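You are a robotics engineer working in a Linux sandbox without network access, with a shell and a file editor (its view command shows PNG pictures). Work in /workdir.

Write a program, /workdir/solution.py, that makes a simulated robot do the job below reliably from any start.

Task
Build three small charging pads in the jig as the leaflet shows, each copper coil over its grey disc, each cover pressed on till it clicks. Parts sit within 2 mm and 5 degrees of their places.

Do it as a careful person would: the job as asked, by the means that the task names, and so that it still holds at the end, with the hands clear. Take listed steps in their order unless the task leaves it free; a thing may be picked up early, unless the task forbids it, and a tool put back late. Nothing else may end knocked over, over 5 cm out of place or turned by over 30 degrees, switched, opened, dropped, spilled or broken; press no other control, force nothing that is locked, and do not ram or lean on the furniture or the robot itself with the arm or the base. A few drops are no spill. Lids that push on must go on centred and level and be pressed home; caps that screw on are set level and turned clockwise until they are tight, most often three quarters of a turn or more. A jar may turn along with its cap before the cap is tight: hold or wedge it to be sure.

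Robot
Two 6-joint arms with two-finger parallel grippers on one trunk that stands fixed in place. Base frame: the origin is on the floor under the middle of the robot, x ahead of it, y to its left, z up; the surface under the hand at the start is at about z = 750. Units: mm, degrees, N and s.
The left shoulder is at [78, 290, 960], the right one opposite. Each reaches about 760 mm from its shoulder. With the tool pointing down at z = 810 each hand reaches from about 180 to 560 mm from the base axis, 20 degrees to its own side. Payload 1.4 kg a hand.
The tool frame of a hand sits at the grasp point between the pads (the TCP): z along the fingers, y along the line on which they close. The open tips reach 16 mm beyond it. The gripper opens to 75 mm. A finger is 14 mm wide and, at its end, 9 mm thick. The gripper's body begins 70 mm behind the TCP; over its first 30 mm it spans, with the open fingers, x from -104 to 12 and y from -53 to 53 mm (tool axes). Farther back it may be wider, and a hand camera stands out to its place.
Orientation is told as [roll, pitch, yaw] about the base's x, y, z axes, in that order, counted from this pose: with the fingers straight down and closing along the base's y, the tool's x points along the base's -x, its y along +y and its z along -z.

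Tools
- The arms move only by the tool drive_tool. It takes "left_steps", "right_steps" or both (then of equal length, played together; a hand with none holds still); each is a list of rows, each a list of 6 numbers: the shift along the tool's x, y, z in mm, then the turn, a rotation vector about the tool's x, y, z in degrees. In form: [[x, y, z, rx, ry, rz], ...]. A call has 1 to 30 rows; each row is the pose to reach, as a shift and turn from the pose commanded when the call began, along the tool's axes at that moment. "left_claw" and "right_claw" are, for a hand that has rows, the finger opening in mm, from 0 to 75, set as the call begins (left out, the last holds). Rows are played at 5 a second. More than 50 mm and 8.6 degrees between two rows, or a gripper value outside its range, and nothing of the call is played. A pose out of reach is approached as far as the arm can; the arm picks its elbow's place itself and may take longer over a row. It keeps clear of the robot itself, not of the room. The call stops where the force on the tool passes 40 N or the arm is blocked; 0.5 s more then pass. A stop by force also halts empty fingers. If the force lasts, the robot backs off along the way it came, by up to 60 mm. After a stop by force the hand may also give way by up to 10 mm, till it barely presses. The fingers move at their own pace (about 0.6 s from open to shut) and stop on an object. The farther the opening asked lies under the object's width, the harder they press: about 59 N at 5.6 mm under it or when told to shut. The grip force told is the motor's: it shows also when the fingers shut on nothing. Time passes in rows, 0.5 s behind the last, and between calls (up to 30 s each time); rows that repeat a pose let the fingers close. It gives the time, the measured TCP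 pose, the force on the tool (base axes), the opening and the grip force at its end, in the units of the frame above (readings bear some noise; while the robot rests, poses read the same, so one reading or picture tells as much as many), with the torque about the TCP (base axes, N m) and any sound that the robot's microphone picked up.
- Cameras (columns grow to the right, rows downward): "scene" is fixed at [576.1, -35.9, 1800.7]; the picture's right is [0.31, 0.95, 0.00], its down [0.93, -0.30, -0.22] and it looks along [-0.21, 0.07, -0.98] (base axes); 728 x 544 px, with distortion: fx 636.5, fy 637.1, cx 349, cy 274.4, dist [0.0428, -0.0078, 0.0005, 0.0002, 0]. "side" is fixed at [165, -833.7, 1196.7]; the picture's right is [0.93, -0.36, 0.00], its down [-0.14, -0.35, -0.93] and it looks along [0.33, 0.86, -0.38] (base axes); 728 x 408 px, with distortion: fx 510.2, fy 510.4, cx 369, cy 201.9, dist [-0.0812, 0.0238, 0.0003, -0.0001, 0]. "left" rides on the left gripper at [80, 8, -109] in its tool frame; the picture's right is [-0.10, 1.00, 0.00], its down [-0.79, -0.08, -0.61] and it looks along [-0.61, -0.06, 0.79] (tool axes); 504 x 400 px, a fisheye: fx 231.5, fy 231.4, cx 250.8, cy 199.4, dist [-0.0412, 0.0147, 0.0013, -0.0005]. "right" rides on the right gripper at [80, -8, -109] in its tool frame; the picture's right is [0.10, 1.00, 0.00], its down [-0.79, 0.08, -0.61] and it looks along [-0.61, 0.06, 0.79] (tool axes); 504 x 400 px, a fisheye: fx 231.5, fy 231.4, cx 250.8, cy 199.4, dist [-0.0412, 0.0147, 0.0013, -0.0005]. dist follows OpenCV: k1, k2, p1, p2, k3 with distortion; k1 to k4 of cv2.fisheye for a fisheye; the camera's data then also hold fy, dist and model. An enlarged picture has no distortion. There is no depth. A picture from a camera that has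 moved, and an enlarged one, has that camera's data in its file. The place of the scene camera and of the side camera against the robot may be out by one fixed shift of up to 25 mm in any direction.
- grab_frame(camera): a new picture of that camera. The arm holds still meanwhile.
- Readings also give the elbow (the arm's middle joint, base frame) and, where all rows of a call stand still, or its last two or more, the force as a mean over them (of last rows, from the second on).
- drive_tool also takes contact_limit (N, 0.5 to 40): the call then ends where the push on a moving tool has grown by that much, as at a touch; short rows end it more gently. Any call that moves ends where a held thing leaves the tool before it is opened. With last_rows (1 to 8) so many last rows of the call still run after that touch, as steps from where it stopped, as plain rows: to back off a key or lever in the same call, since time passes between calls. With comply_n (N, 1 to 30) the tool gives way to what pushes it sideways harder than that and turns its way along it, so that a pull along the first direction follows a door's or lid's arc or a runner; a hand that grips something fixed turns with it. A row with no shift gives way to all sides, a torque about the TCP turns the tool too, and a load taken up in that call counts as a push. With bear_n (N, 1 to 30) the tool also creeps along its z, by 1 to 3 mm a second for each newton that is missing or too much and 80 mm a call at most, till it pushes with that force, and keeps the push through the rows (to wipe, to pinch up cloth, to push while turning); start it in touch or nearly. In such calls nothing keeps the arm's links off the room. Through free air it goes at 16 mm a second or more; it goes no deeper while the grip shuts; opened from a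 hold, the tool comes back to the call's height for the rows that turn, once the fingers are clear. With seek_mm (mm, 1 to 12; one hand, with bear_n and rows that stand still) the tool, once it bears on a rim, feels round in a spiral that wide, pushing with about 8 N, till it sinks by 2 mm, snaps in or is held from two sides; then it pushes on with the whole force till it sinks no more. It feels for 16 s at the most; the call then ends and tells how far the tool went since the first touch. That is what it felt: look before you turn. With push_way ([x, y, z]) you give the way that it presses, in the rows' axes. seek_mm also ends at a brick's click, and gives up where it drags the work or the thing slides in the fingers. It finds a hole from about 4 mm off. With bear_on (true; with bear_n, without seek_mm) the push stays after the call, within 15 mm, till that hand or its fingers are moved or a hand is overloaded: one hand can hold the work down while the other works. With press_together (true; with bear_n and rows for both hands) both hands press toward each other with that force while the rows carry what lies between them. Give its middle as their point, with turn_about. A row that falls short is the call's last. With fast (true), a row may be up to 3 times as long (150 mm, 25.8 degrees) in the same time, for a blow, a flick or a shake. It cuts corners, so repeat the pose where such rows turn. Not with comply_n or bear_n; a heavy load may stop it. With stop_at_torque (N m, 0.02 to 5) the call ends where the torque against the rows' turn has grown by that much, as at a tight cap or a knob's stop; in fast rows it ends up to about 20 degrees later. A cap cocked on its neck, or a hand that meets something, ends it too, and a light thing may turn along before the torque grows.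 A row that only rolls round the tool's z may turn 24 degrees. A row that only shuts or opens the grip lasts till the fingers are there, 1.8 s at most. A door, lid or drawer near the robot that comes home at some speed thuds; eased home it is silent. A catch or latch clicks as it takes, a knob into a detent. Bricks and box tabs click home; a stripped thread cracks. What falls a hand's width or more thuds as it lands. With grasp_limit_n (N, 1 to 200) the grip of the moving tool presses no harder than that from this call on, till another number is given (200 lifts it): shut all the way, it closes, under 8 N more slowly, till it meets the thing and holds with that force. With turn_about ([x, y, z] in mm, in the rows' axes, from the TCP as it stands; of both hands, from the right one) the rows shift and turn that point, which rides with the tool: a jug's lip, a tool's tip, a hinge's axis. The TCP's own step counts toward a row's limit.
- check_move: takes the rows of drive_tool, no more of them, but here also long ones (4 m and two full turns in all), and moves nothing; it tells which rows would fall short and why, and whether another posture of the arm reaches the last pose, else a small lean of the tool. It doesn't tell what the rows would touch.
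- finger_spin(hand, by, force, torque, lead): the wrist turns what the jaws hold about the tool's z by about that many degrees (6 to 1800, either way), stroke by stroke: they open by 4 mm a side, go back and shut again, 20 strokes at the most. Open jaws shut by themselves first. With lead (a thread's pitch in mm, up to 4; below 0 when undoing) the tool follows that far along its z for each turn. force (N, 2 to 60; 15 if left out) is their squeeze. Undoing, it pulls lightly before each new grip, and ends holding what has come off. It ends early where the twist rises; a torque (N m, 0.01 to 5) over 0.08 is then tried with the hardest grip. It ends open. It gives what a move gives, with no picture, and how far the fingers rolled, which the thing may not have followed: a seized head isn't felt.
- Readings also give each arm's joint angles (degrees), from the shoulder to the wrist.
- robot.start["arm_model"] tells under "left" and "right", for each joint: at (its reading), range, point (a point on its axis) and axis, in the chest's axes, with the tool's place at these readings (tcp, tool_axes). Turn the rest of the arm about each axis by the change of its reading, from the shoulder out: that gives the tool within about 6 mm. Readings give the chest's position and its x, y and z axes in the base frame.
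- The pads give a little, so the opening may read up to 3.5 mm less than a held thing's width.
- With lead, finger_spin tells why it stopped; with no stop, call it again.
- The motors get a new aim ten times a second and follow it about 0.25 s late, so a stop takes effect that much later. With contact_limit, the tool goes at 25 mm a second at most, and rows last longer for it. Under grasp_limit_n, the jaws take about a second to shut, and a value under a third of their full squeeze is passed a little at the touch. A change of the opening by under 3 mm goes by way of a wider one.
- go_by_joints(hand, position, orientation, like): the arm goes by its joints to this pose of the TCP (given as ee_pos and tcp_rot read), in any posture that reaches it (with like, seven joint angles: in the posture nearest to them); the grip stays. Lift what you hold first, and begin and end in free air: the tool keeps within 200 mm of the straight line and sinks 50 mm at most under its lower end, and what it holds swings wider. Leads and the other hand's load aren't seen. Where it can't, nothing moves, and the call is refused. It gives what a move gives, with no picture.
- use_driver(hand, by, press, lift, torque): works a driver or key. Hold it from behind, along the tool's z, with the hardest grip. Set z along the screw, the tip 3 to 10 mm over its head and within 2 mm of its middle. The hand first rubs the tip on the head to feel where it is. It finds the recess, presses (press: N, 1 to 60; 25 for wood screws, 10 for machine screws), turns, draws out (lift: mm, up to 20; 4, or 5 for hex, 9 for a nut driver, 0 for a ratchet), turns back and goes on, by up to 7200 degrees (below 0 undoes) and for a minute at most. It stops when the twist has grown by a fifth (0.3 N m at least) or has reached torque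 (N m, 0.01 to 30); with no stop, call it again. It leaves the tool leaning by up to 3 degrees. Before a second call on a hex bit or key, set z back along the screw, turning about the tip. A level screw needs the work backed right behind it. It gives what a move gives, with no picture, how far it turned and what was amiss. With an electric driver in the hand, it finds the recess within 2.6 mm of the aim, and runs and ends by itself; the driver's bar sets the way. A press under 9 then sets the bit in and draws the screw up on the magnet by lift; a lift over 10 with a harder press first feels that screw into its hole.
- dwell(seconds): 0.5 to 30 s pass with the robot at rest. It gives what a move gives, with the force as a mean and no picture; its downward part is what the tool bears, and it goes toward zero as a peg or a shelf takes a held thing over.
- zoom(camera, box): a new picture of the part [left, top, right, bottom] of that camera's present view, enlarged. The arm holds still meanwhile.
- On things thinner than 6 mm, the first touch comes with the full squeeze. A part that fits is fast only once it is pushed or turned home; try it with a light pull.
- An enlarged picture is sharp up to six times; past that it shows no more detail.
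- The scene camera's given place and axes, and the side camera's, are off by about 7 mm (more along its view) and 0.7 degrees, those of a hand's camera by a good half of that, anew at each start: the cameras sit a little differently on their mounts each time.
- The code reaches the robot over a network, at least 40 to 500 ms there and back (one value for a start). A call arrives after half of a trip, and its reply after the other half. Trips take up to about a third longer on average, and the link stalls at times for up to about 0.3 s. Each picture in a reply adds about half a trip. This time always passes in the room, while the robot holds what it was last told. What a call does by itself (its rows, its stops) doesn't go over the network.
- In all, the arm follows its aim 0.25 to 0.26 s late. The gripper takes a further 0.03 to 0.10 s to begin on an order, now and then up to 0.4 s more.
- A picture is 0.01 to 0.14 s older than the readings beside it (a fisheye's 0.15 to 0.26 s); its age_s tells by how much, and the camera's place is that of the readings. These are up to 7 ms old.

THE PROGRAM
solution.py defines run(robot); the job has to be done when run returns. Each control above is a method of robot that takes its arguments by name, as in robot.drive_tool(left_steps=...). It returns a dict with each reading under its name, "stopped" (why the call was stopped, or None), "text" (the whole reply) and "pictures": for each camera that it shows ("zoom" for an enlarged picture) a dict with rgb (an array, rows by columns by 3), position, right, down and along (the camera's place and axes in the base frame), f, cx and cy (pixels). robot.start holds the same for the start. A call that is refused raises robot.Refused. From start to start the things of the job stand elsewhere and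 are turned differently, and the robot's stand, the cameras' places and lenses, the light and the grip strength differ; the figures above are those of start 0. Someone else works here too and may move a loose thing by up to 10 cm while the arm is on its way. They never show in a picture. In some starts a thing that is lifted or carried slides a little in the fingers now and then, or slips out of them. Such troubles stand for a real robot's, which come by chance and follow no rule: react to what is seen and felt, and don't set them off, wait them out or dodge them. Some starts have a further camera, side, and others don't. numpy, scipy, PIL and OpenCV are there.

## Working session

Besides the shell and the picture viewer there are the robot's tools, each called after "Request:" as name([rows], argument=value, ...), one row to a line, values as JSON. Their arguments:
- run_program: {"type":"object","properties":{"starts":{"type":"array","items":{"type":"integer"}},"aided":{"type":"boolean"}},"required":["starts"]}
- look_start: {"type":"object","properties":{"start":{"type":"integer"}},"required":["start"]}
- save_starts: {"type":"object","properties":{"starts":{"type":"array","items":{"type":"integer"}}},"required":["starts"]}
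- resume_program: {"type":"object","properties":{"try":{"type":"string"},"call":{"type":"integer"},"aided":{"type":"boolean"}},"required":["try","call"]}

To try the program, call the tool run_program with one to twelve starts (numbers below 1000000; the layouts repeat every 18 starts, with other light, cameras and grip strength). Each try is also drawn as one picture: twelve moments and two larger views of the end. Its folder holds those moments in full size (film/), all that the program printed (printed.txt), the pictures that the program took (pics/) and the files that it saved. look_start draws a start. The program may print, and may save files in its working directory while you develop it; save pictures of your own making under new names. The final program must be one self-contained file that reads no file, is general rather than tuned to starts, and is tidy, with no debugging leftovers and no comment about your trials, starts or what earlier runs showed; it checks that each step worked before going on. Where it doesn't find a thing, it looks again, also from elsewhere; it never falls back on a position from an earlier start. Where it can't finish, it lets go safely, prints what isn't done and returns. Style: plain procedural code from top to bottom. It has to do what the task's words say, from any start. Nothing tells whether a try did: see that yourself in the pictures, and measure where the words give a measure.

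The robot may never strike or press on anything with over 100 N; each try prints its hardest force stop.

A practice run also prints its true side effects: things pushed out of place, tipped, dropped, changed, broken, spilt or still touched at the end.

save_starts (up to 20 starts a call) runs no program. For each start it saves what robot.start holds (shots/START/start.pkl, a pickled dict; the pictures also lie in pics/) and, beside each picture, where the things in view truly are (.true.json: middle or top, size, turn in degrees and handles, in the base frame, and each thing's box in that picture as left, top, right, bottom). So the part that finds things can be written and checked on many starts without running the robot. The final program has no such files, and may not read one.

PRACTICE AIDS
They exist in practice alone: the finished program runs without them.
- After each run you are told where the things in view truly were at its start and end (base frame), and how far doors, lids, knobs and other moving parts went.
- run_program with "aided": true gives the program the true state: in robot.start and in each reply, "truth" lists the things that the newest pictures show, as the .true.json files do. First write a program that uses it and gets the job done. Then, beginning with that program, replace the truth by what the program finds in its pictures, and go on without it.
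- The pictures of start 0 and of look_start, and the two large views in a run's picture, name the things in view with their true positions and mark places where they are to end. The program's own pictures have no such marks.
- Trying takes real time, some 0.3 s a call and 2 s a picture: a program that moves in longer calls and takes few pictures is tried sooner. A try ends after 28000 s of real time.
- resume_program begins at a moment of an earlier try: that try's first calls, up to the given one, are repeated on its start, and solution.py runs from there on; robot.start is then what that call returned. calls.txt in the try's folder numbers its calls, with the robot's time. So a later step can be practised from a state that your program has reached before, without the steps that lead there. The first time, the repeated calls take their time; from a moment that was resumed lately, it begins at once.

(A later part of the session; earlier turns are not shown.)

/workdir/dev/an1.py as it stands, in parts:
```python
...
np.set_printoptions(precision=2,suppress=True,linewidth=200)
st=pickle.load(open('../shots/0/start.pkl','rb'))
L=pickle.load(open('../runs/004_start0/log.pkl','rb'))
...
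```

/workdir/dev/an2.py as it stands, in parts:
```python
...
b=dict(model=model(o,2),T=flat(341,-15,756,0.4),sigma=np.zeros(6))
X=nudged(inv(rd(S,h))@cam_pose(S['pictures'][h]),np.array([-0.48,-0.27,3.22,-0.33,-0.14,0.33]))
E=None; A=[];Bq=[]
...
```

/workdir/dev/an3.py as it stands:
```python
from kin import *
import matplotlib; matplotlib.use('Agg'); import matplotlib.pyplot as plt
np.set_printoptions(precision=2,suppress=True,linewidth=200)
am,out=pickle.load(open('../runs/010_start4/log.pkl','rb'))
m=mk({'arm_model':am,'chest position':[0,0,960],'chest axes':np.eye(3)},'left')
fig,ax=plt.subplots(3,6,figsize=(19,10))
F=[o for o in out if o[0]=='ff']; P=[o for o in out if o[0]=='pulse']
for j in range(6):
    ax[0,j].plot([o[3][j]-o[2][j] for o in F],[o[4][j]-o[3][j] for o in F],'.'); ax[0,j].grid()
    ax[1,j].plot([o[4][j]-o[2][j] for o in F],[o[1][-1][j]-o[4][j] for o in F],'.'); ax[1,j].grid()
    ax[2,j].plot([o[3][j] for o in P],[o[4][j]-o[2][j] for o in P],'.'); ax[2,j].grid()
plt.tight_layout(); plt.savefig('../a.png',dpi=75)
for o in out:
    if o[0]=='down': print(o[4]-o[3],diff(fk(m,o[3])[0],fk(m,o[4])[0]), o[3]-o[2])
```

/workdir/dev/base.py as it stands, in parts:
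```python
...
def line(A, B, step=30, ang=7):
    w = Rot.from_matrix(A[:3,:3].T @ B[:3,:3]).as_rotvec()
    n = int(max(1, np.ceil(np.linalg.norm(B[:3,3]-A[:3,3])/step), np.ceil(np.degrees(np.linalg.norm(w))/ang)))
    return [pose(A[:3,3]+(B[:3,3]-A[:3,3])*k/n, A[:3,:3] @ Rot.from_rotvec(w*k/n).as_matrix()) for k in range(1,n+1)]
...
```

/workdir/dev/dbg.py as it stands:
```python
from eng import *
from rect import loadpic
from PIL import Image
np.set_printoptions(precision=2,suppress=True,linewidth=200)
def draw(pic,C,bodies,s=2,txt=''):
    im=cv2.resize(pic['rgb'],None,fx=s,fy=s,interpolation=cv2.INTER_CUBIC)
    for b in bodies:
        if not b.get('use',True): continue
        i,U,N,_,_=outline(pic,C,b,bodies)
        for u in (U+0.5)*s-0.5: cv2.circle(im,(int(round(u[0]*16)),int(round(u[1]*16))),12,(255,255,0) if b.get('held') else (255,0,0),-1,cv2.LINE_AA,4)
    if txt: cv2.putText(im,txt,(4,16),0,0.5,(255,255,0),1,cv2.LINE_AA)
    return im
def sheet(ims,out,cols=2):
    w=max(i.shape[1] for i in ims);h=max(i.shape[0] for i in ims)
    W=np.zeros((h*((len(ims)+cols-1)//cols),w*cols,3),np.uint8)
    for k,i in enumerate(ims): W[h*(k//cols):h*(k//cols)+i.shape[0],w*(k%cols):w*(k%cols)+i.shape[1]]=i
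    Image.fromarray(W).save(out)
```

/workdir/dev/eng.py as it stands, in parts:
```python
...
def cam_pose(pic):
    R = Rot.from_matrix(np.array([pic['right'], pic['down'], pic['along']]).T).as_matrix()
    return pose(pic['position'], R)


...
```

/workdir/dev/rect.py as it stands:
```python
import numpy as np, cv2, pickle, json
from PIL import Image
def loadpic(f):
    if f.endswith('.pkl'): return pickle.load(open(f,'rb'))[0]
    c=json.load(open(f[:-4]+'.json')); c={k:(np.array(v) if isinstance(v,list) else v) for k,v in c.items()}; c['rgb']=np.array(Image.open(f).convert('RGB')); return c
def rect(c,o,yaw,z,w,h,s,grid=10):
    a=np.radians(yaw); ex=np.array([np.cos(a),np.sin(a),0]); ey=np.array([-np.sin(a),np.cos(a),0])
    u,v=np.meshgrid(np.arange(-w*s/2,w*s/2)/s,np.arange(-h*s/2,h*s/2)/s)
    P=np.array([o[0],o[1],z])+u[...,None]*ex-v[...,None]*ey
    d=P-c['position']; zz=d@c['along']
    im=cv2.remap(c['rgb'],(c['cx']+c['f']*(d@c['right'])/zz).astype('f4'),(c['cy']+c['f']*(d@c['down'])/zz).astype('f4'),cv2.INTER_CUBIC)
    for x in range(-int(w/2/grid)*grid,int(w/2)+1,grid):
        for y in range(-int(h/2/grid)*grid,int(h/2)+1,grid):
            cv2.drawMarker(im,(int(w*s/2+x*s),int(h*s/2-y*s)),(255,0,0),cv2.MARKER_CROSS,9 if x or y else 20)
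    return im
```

View /workdir/a.png

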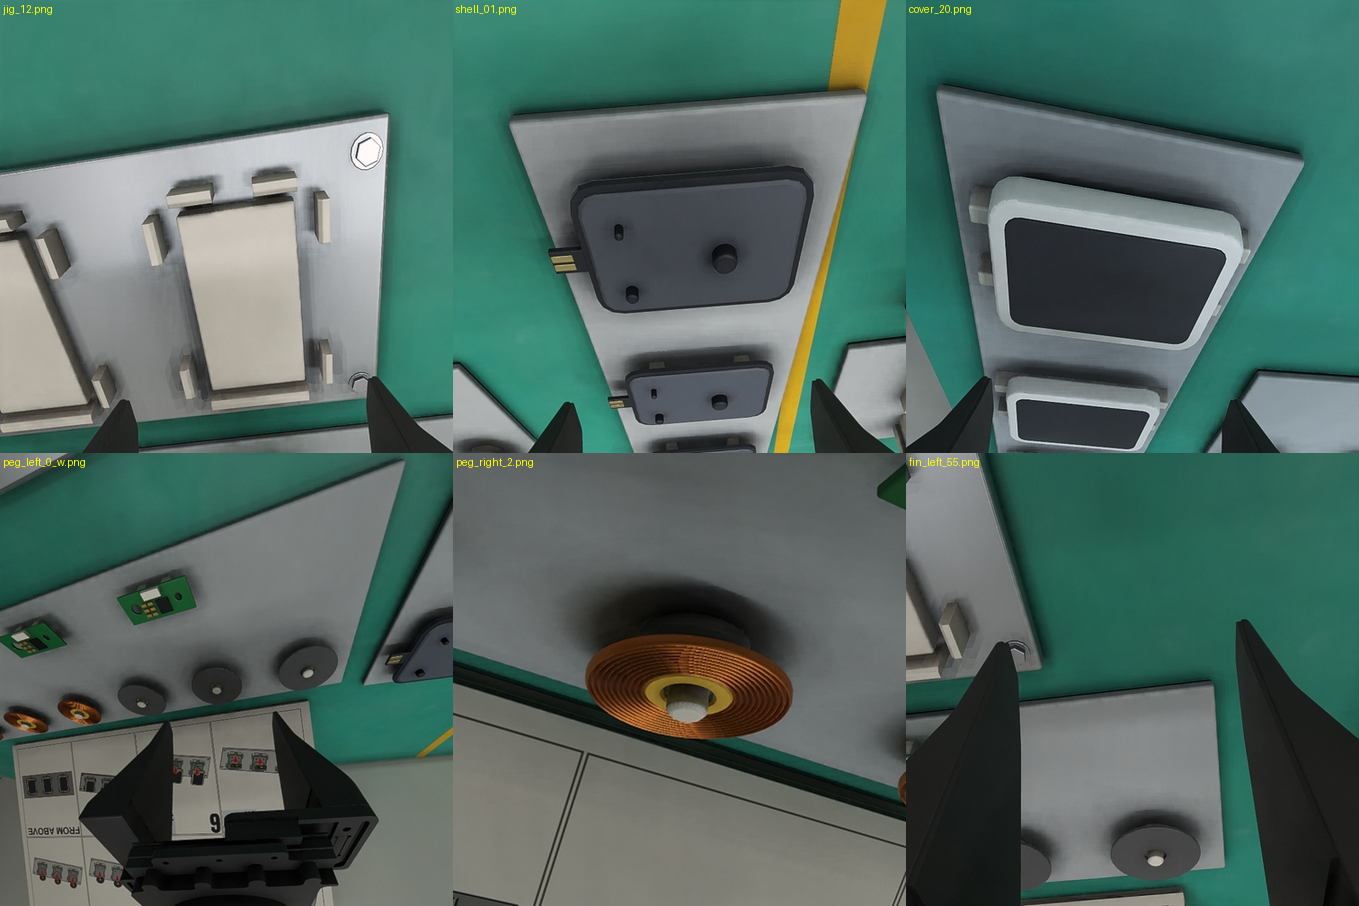

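```bash
cd /workdir/dev && cat > plot.py <<'E'
import numpy as np, cv2
def scat(x,y,xl,yl,txt='',w=250,h=220,gx=1,gy=.5,im=None,col=(0,0,200)):
    f=lambda a,b:(int((a-xl[0])/(xl[1]-xl[0])*w),int(h-(b-yl[0])/(yl[1]-yl[0])*h))
    if im is None:
        im=np.full((h,w,3),255,np.uint8)
        for a in np.arange(np.ceil(xl[0]/gx),xl[1]/gx)*gx: cv2.line(im,f(a,yl[0]),f(a,yl[1]),(120,)*3 if abs(a)<1e-6 else (220,)*3)
        for b in np.arange(np.ceil(yl[0]/gy),yl[1]/gy)*gy: cv2.line(im,f(xl[0],b),f(xl[1],b),(120,)*3 if abs(b)<1e-6 else (220,)*3)
        cv2.rectangle(im,(0,0),(w-1,h-1),(0,0,0)); cv2.putText(im,txt,(3,12),0,.4,(0,0,0))
    for a,b in zip(x,y): cv2.circle(im,f(a,b),2,col,-1)
    return im
E
python - <<'E'
s=open('an3.py').read()
s=s.replace("import matplotlib; matplotlib.use('Agg'); import matplotlib.pyplot as plt","from plot import *; from dbg import sheet")
a=s.index('fig,ax'); b=s.index('for o in out:')
s=s[:a]+'''F=[o for o in out if o[0]=='ff']; P=[o for o in out if o[0]=='pulse']
ims=[scat([o[3][j]-o[2][j] for o in F],[o[4][j]-o[3][j] for o in F],(-3.5,3.5),(-1,1),'err vs wanted',gy=.2) for j in range(6)]
ims+=[scat([o[4][j]-o[2][j] for o in F],[o[1][-1][j]-o[4][j] for o in F],(-3.5,3.5),(-2,2),'lag vs moved') for j in range(6)]
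ims+=[scat([o[3][j] for o in P],[o[4][j]-o[2][j] for o in P],(-2.5,2.5),(-1,1),'moved vs pulse',gy=.2) for j in range(6)]
sheet(ims,'../a.png',6)
'''+s[b:]
open('an3.py','w').write(s)
E
python an3.py 2>/dev/null
```

```text
[ 0.07  0.13  0.28 -0.09  0.06  0.3 ] [-1.3   0.5  -2.    0.2   0.2   0.24] [-0.94  2.46  2.39 -3.96 -1.15 -1.29]
[ 0.    0.24  0.12 -0.06  0.19  0.23] [-0.3   0.8  -2.1   0.3   0.1   0.25] [-0.95  1.62  2.41 -3.8  -1.28 -1.1 ]
[ 0.09 -0.22  0.64 -0.34  0.09  0.09] [-1.6   0.9  -1.2   0.1  -0.    0.02] [-0.76  1.74  2.36 -3.83 -1.24 -1.29]
[ 0.01  0.18  0.45 -0.15  0.1  -0.03] [-1.6   1.7  -3.1   0.4   0.29 -0.03] [-0.74  1.71  2.49 -4.19 -1.38 -1.21]
[-0.02 -0.1   0.31 -0.24  0.11 -0.22] [-0.1   0.9  -0.6   0.1  -0.1  -0.18] [-0.93  1.55  2.74 -4.22 -1.31 -1.29]
[-0.03 -0.14  0.54 -0.29  0.29 -0.02] [-0.5   1.9  -1.4   0.29 -0.1   0.05] [-0.61  1.44  2.72 -4.14 -1.22 -1.08]
[-0.03 -0.02  0.53 -0.35  0.19  0.28] [-0.64  1.37 -2.1   0.2  -0.    0.34] [-0.9   1.65  2.59 -3.98 -1.24 -1.33]
[-0.01  0.05  0.15 -0.05  0.18  0.2 ] [-0.16  0.79 -1.    0.2  -0.    0.24] [-0.99  1.33  3.05 -4.09 -1.37 -1.22]
[-0.25  0.18  0.24 -0.13 -0.13 -0.01] [ 0.06  1.75 -2.14  0.1   0.3   0.22] [-0.65  1.93  1.88 -3.47 -1.15 -1.17]
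[-0.01  0.06  0.22 -0.22  0.07  0.  ] [-0.17  0.51 -1.35  0.1  -0.    0.02] [-0.74  1.54  3.05 -4.37 -1.29 -1.18]
[0.08 0.24 0.12 0.13 0.1  0.04] [-1.43  0.93 -2.08  0.4   0.29 -0.03] [-0.91  1.57  2.53 -4.03 -1.45 -1.27]
[ 0.18 -0.03  0.39 -0.36  0.17  0.17] [-1.03 -0.19 -1.48  0.1  -0.1   0.02] [-0.77  1.73  2.46 -4.05 -1.37 -1.22]
[-0.05 -0.04  0.47 -0.23  0.06 -0.13] [-0.82  1.6  -1.68  0.2   0.1  -0.06] [-0.93  1.86  2.08 -3.81 -1.1  -1.28]
[ 0.11  0.06  0.31 -0.24  0.31  0.12] [-0.58  0.62 -1.74  0.29 -0.1   0.05] [-0.75  1.25  2.43 -3.6  -1.3  -1.21]
[ 0.03  0.29 -0.06  0.26  0.1  -0.01] [-0.93  0.91 -1.65  0.4   0.29 -0.03] [-0.82  1.37  2.79 -4.25 -1.18 -1.3 ]
[ 0.01 -0.    0.24 -0.1   0.01  0.03] [-0.77  0.59 -0.99  0.1   0.1   0.02] [-0.84  1.37  2.83 -4.27 -1.46 -1.32]
```

View /workdir/a.png

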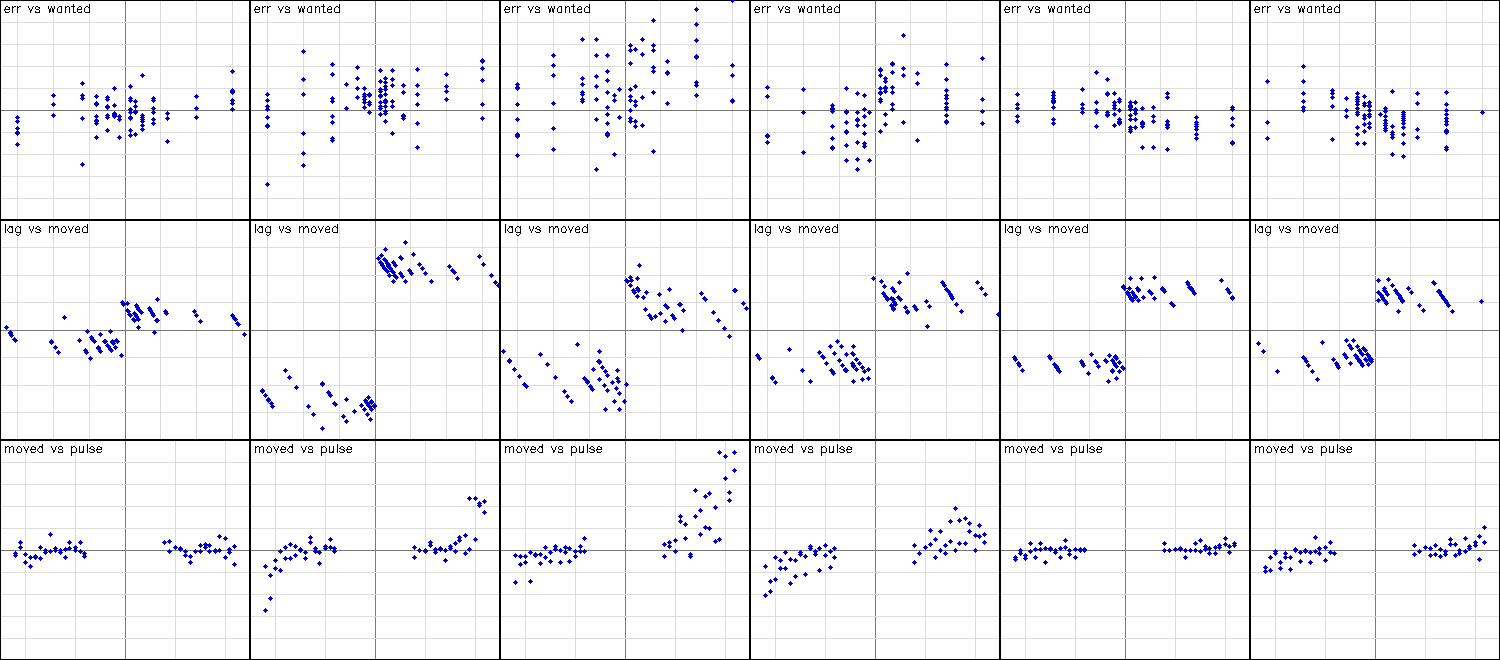

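```bash
cd /workdir
cd dev && python - <<'E'
from dbg import *
import pickle,json
from scipy.optimize import least_squares
S=pickle.load(open('../shots/0/start.pkl','rb'))
for n,box in (('scene',(200,380,580,544)),('side',(380,70,600,320))):
    im=S['pictures'][n]['rgb'][box[1]:box[3],box[0]:box[2]]
    im=cv2.resize(im,None,fx=3,fy=3,interpolation=cv2.INTER_CUBIC)
    for x in range(box[0],box[2],20): cv2.putText(im,str(x),((x-box[0])*3,10),0,.35,(255,0,0)); cv2.line(im,((x-box[0])*3,0),((x-box[0])*3,2000),(255,0,0),1) if x%60==0 else 0
    for y in range(box[1]//20*20+20,box[3],20): cv2.putText(im,str(y),(0,(y-box[1])*3),0,.35,(255,0,0)); cv2.line(im,(0,(y-box[1])*3),(2000,(y-box[1])*3),(255,0,0),1) if y%60==0 else 0
    globals()[n]=im
sheet([scene,side],'../a.png',2)
E
```

```text
(no output)
```

View /workdir/a.png

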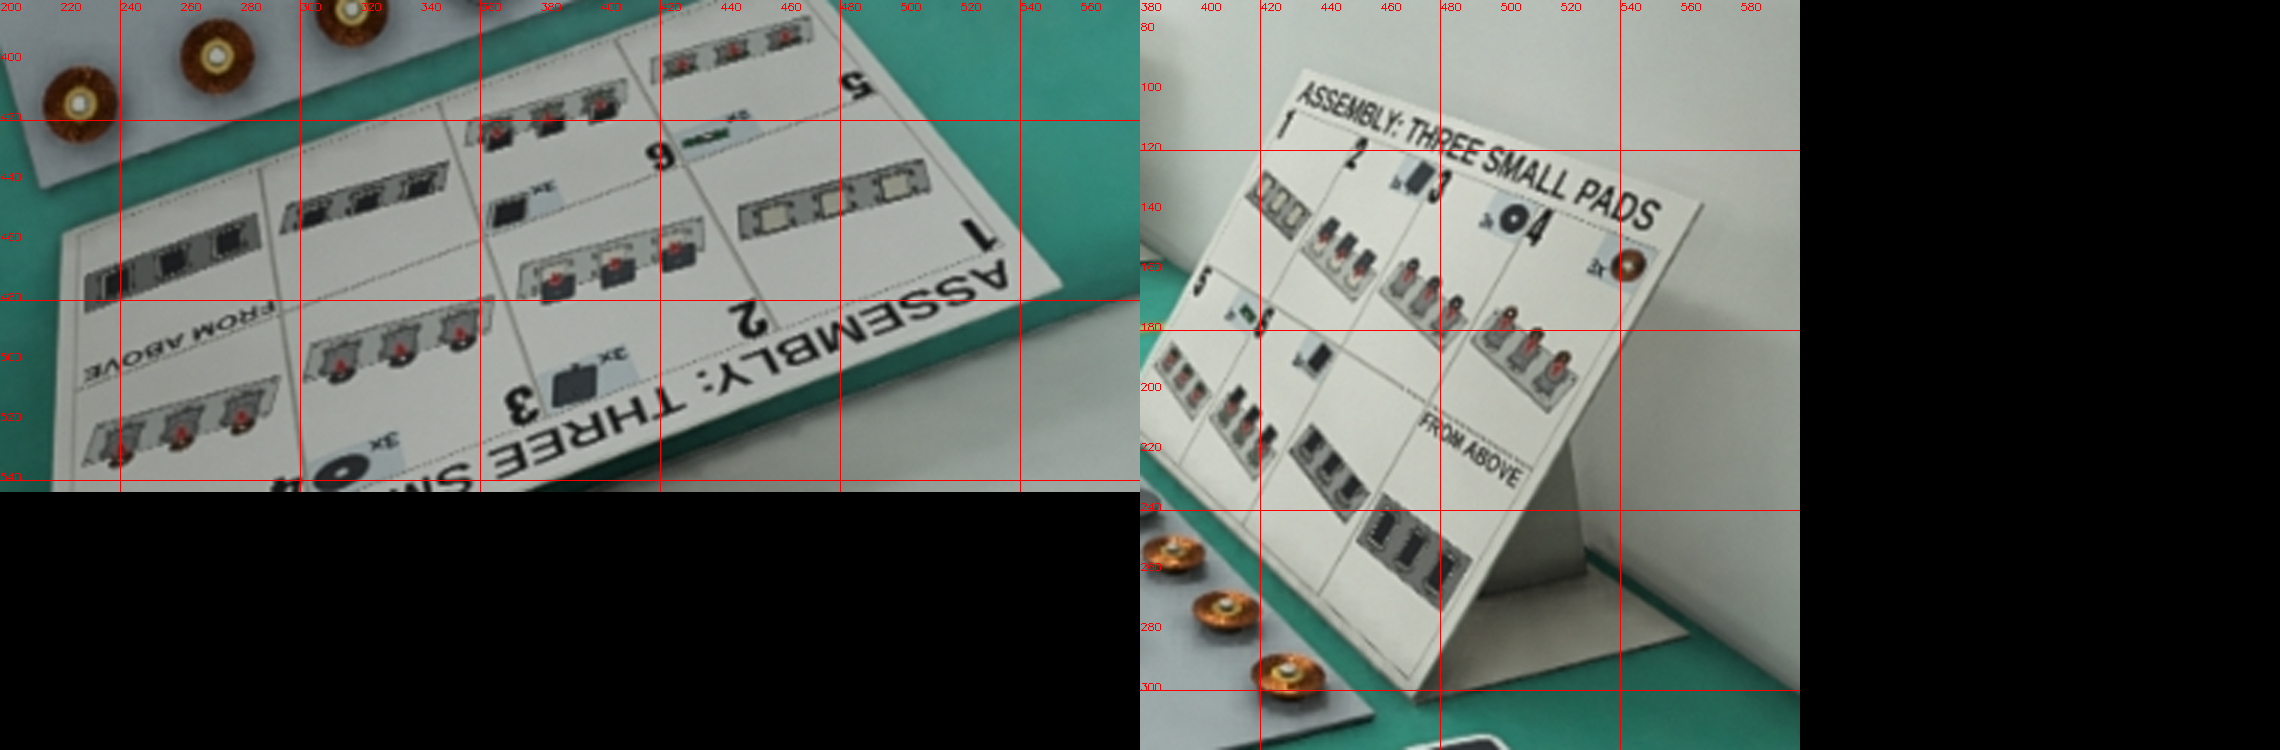

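```bash
cd /workdir/dev && python - <<'E'
from dbg import *
import pickle
S=pickle.load(open('../shots/0/start.pkl','rb'))
def ray(n,u):
    c=S['pictures'][n]; K=np.array([[c['f'],0,c['cx']],[0,c['fy'],c['cy']],[0,0,1]])
    x=cv2.undistortPoints(np.array([[u]],float),K,np.array(c['dist']))[0,0]
    C=cam_pose(c); return C[:3,3],C[:3,:3]@np.r_[x,1]
def atz(n,u,z): o,d=ray(n,u); return o+d*(z-o[2])/d[2]
true=np.array([498+65+1.5,-14-225,755])
off={n:true-atz(n,u,755) for n,u in (('scene',(213.5,443)),('side',(458,309)))}; print(off)
print('bottom',atz('scene',(220.5,458),752)+off['scene'],atz('side',(470.5,303),752)+off['side'])
(o1,d1),(o2,d2)=ray('scene',(554,475.5)),ray('side',(434.5,93)); o1=o1+off['scene'];o2=o2+off['side']
t=np.linalg.lstsq(np.c_[d1,-d2],o2-o1,rcond=None)[0]; print('top left',o1+t[0]*d1,o2+t[1]*d2)
o,d=ray('side',(567,137.5)); o=o+off['side']; print('top right',o+d*(-225-o[1])/d[1])
E
```

```text
{'scene': array([15.49, 13.53,  0.  ]), 'side': array([40.59, 35.86,  0.  ])}
bottom [ 589.86 -235.1   752.  ] [ 593.39 -228.04  752.  ]
top left [732.74 190.03 997.5 ] [736.26 188.16 997.63]
top right [ 739.35 -225.   1002.48]
```

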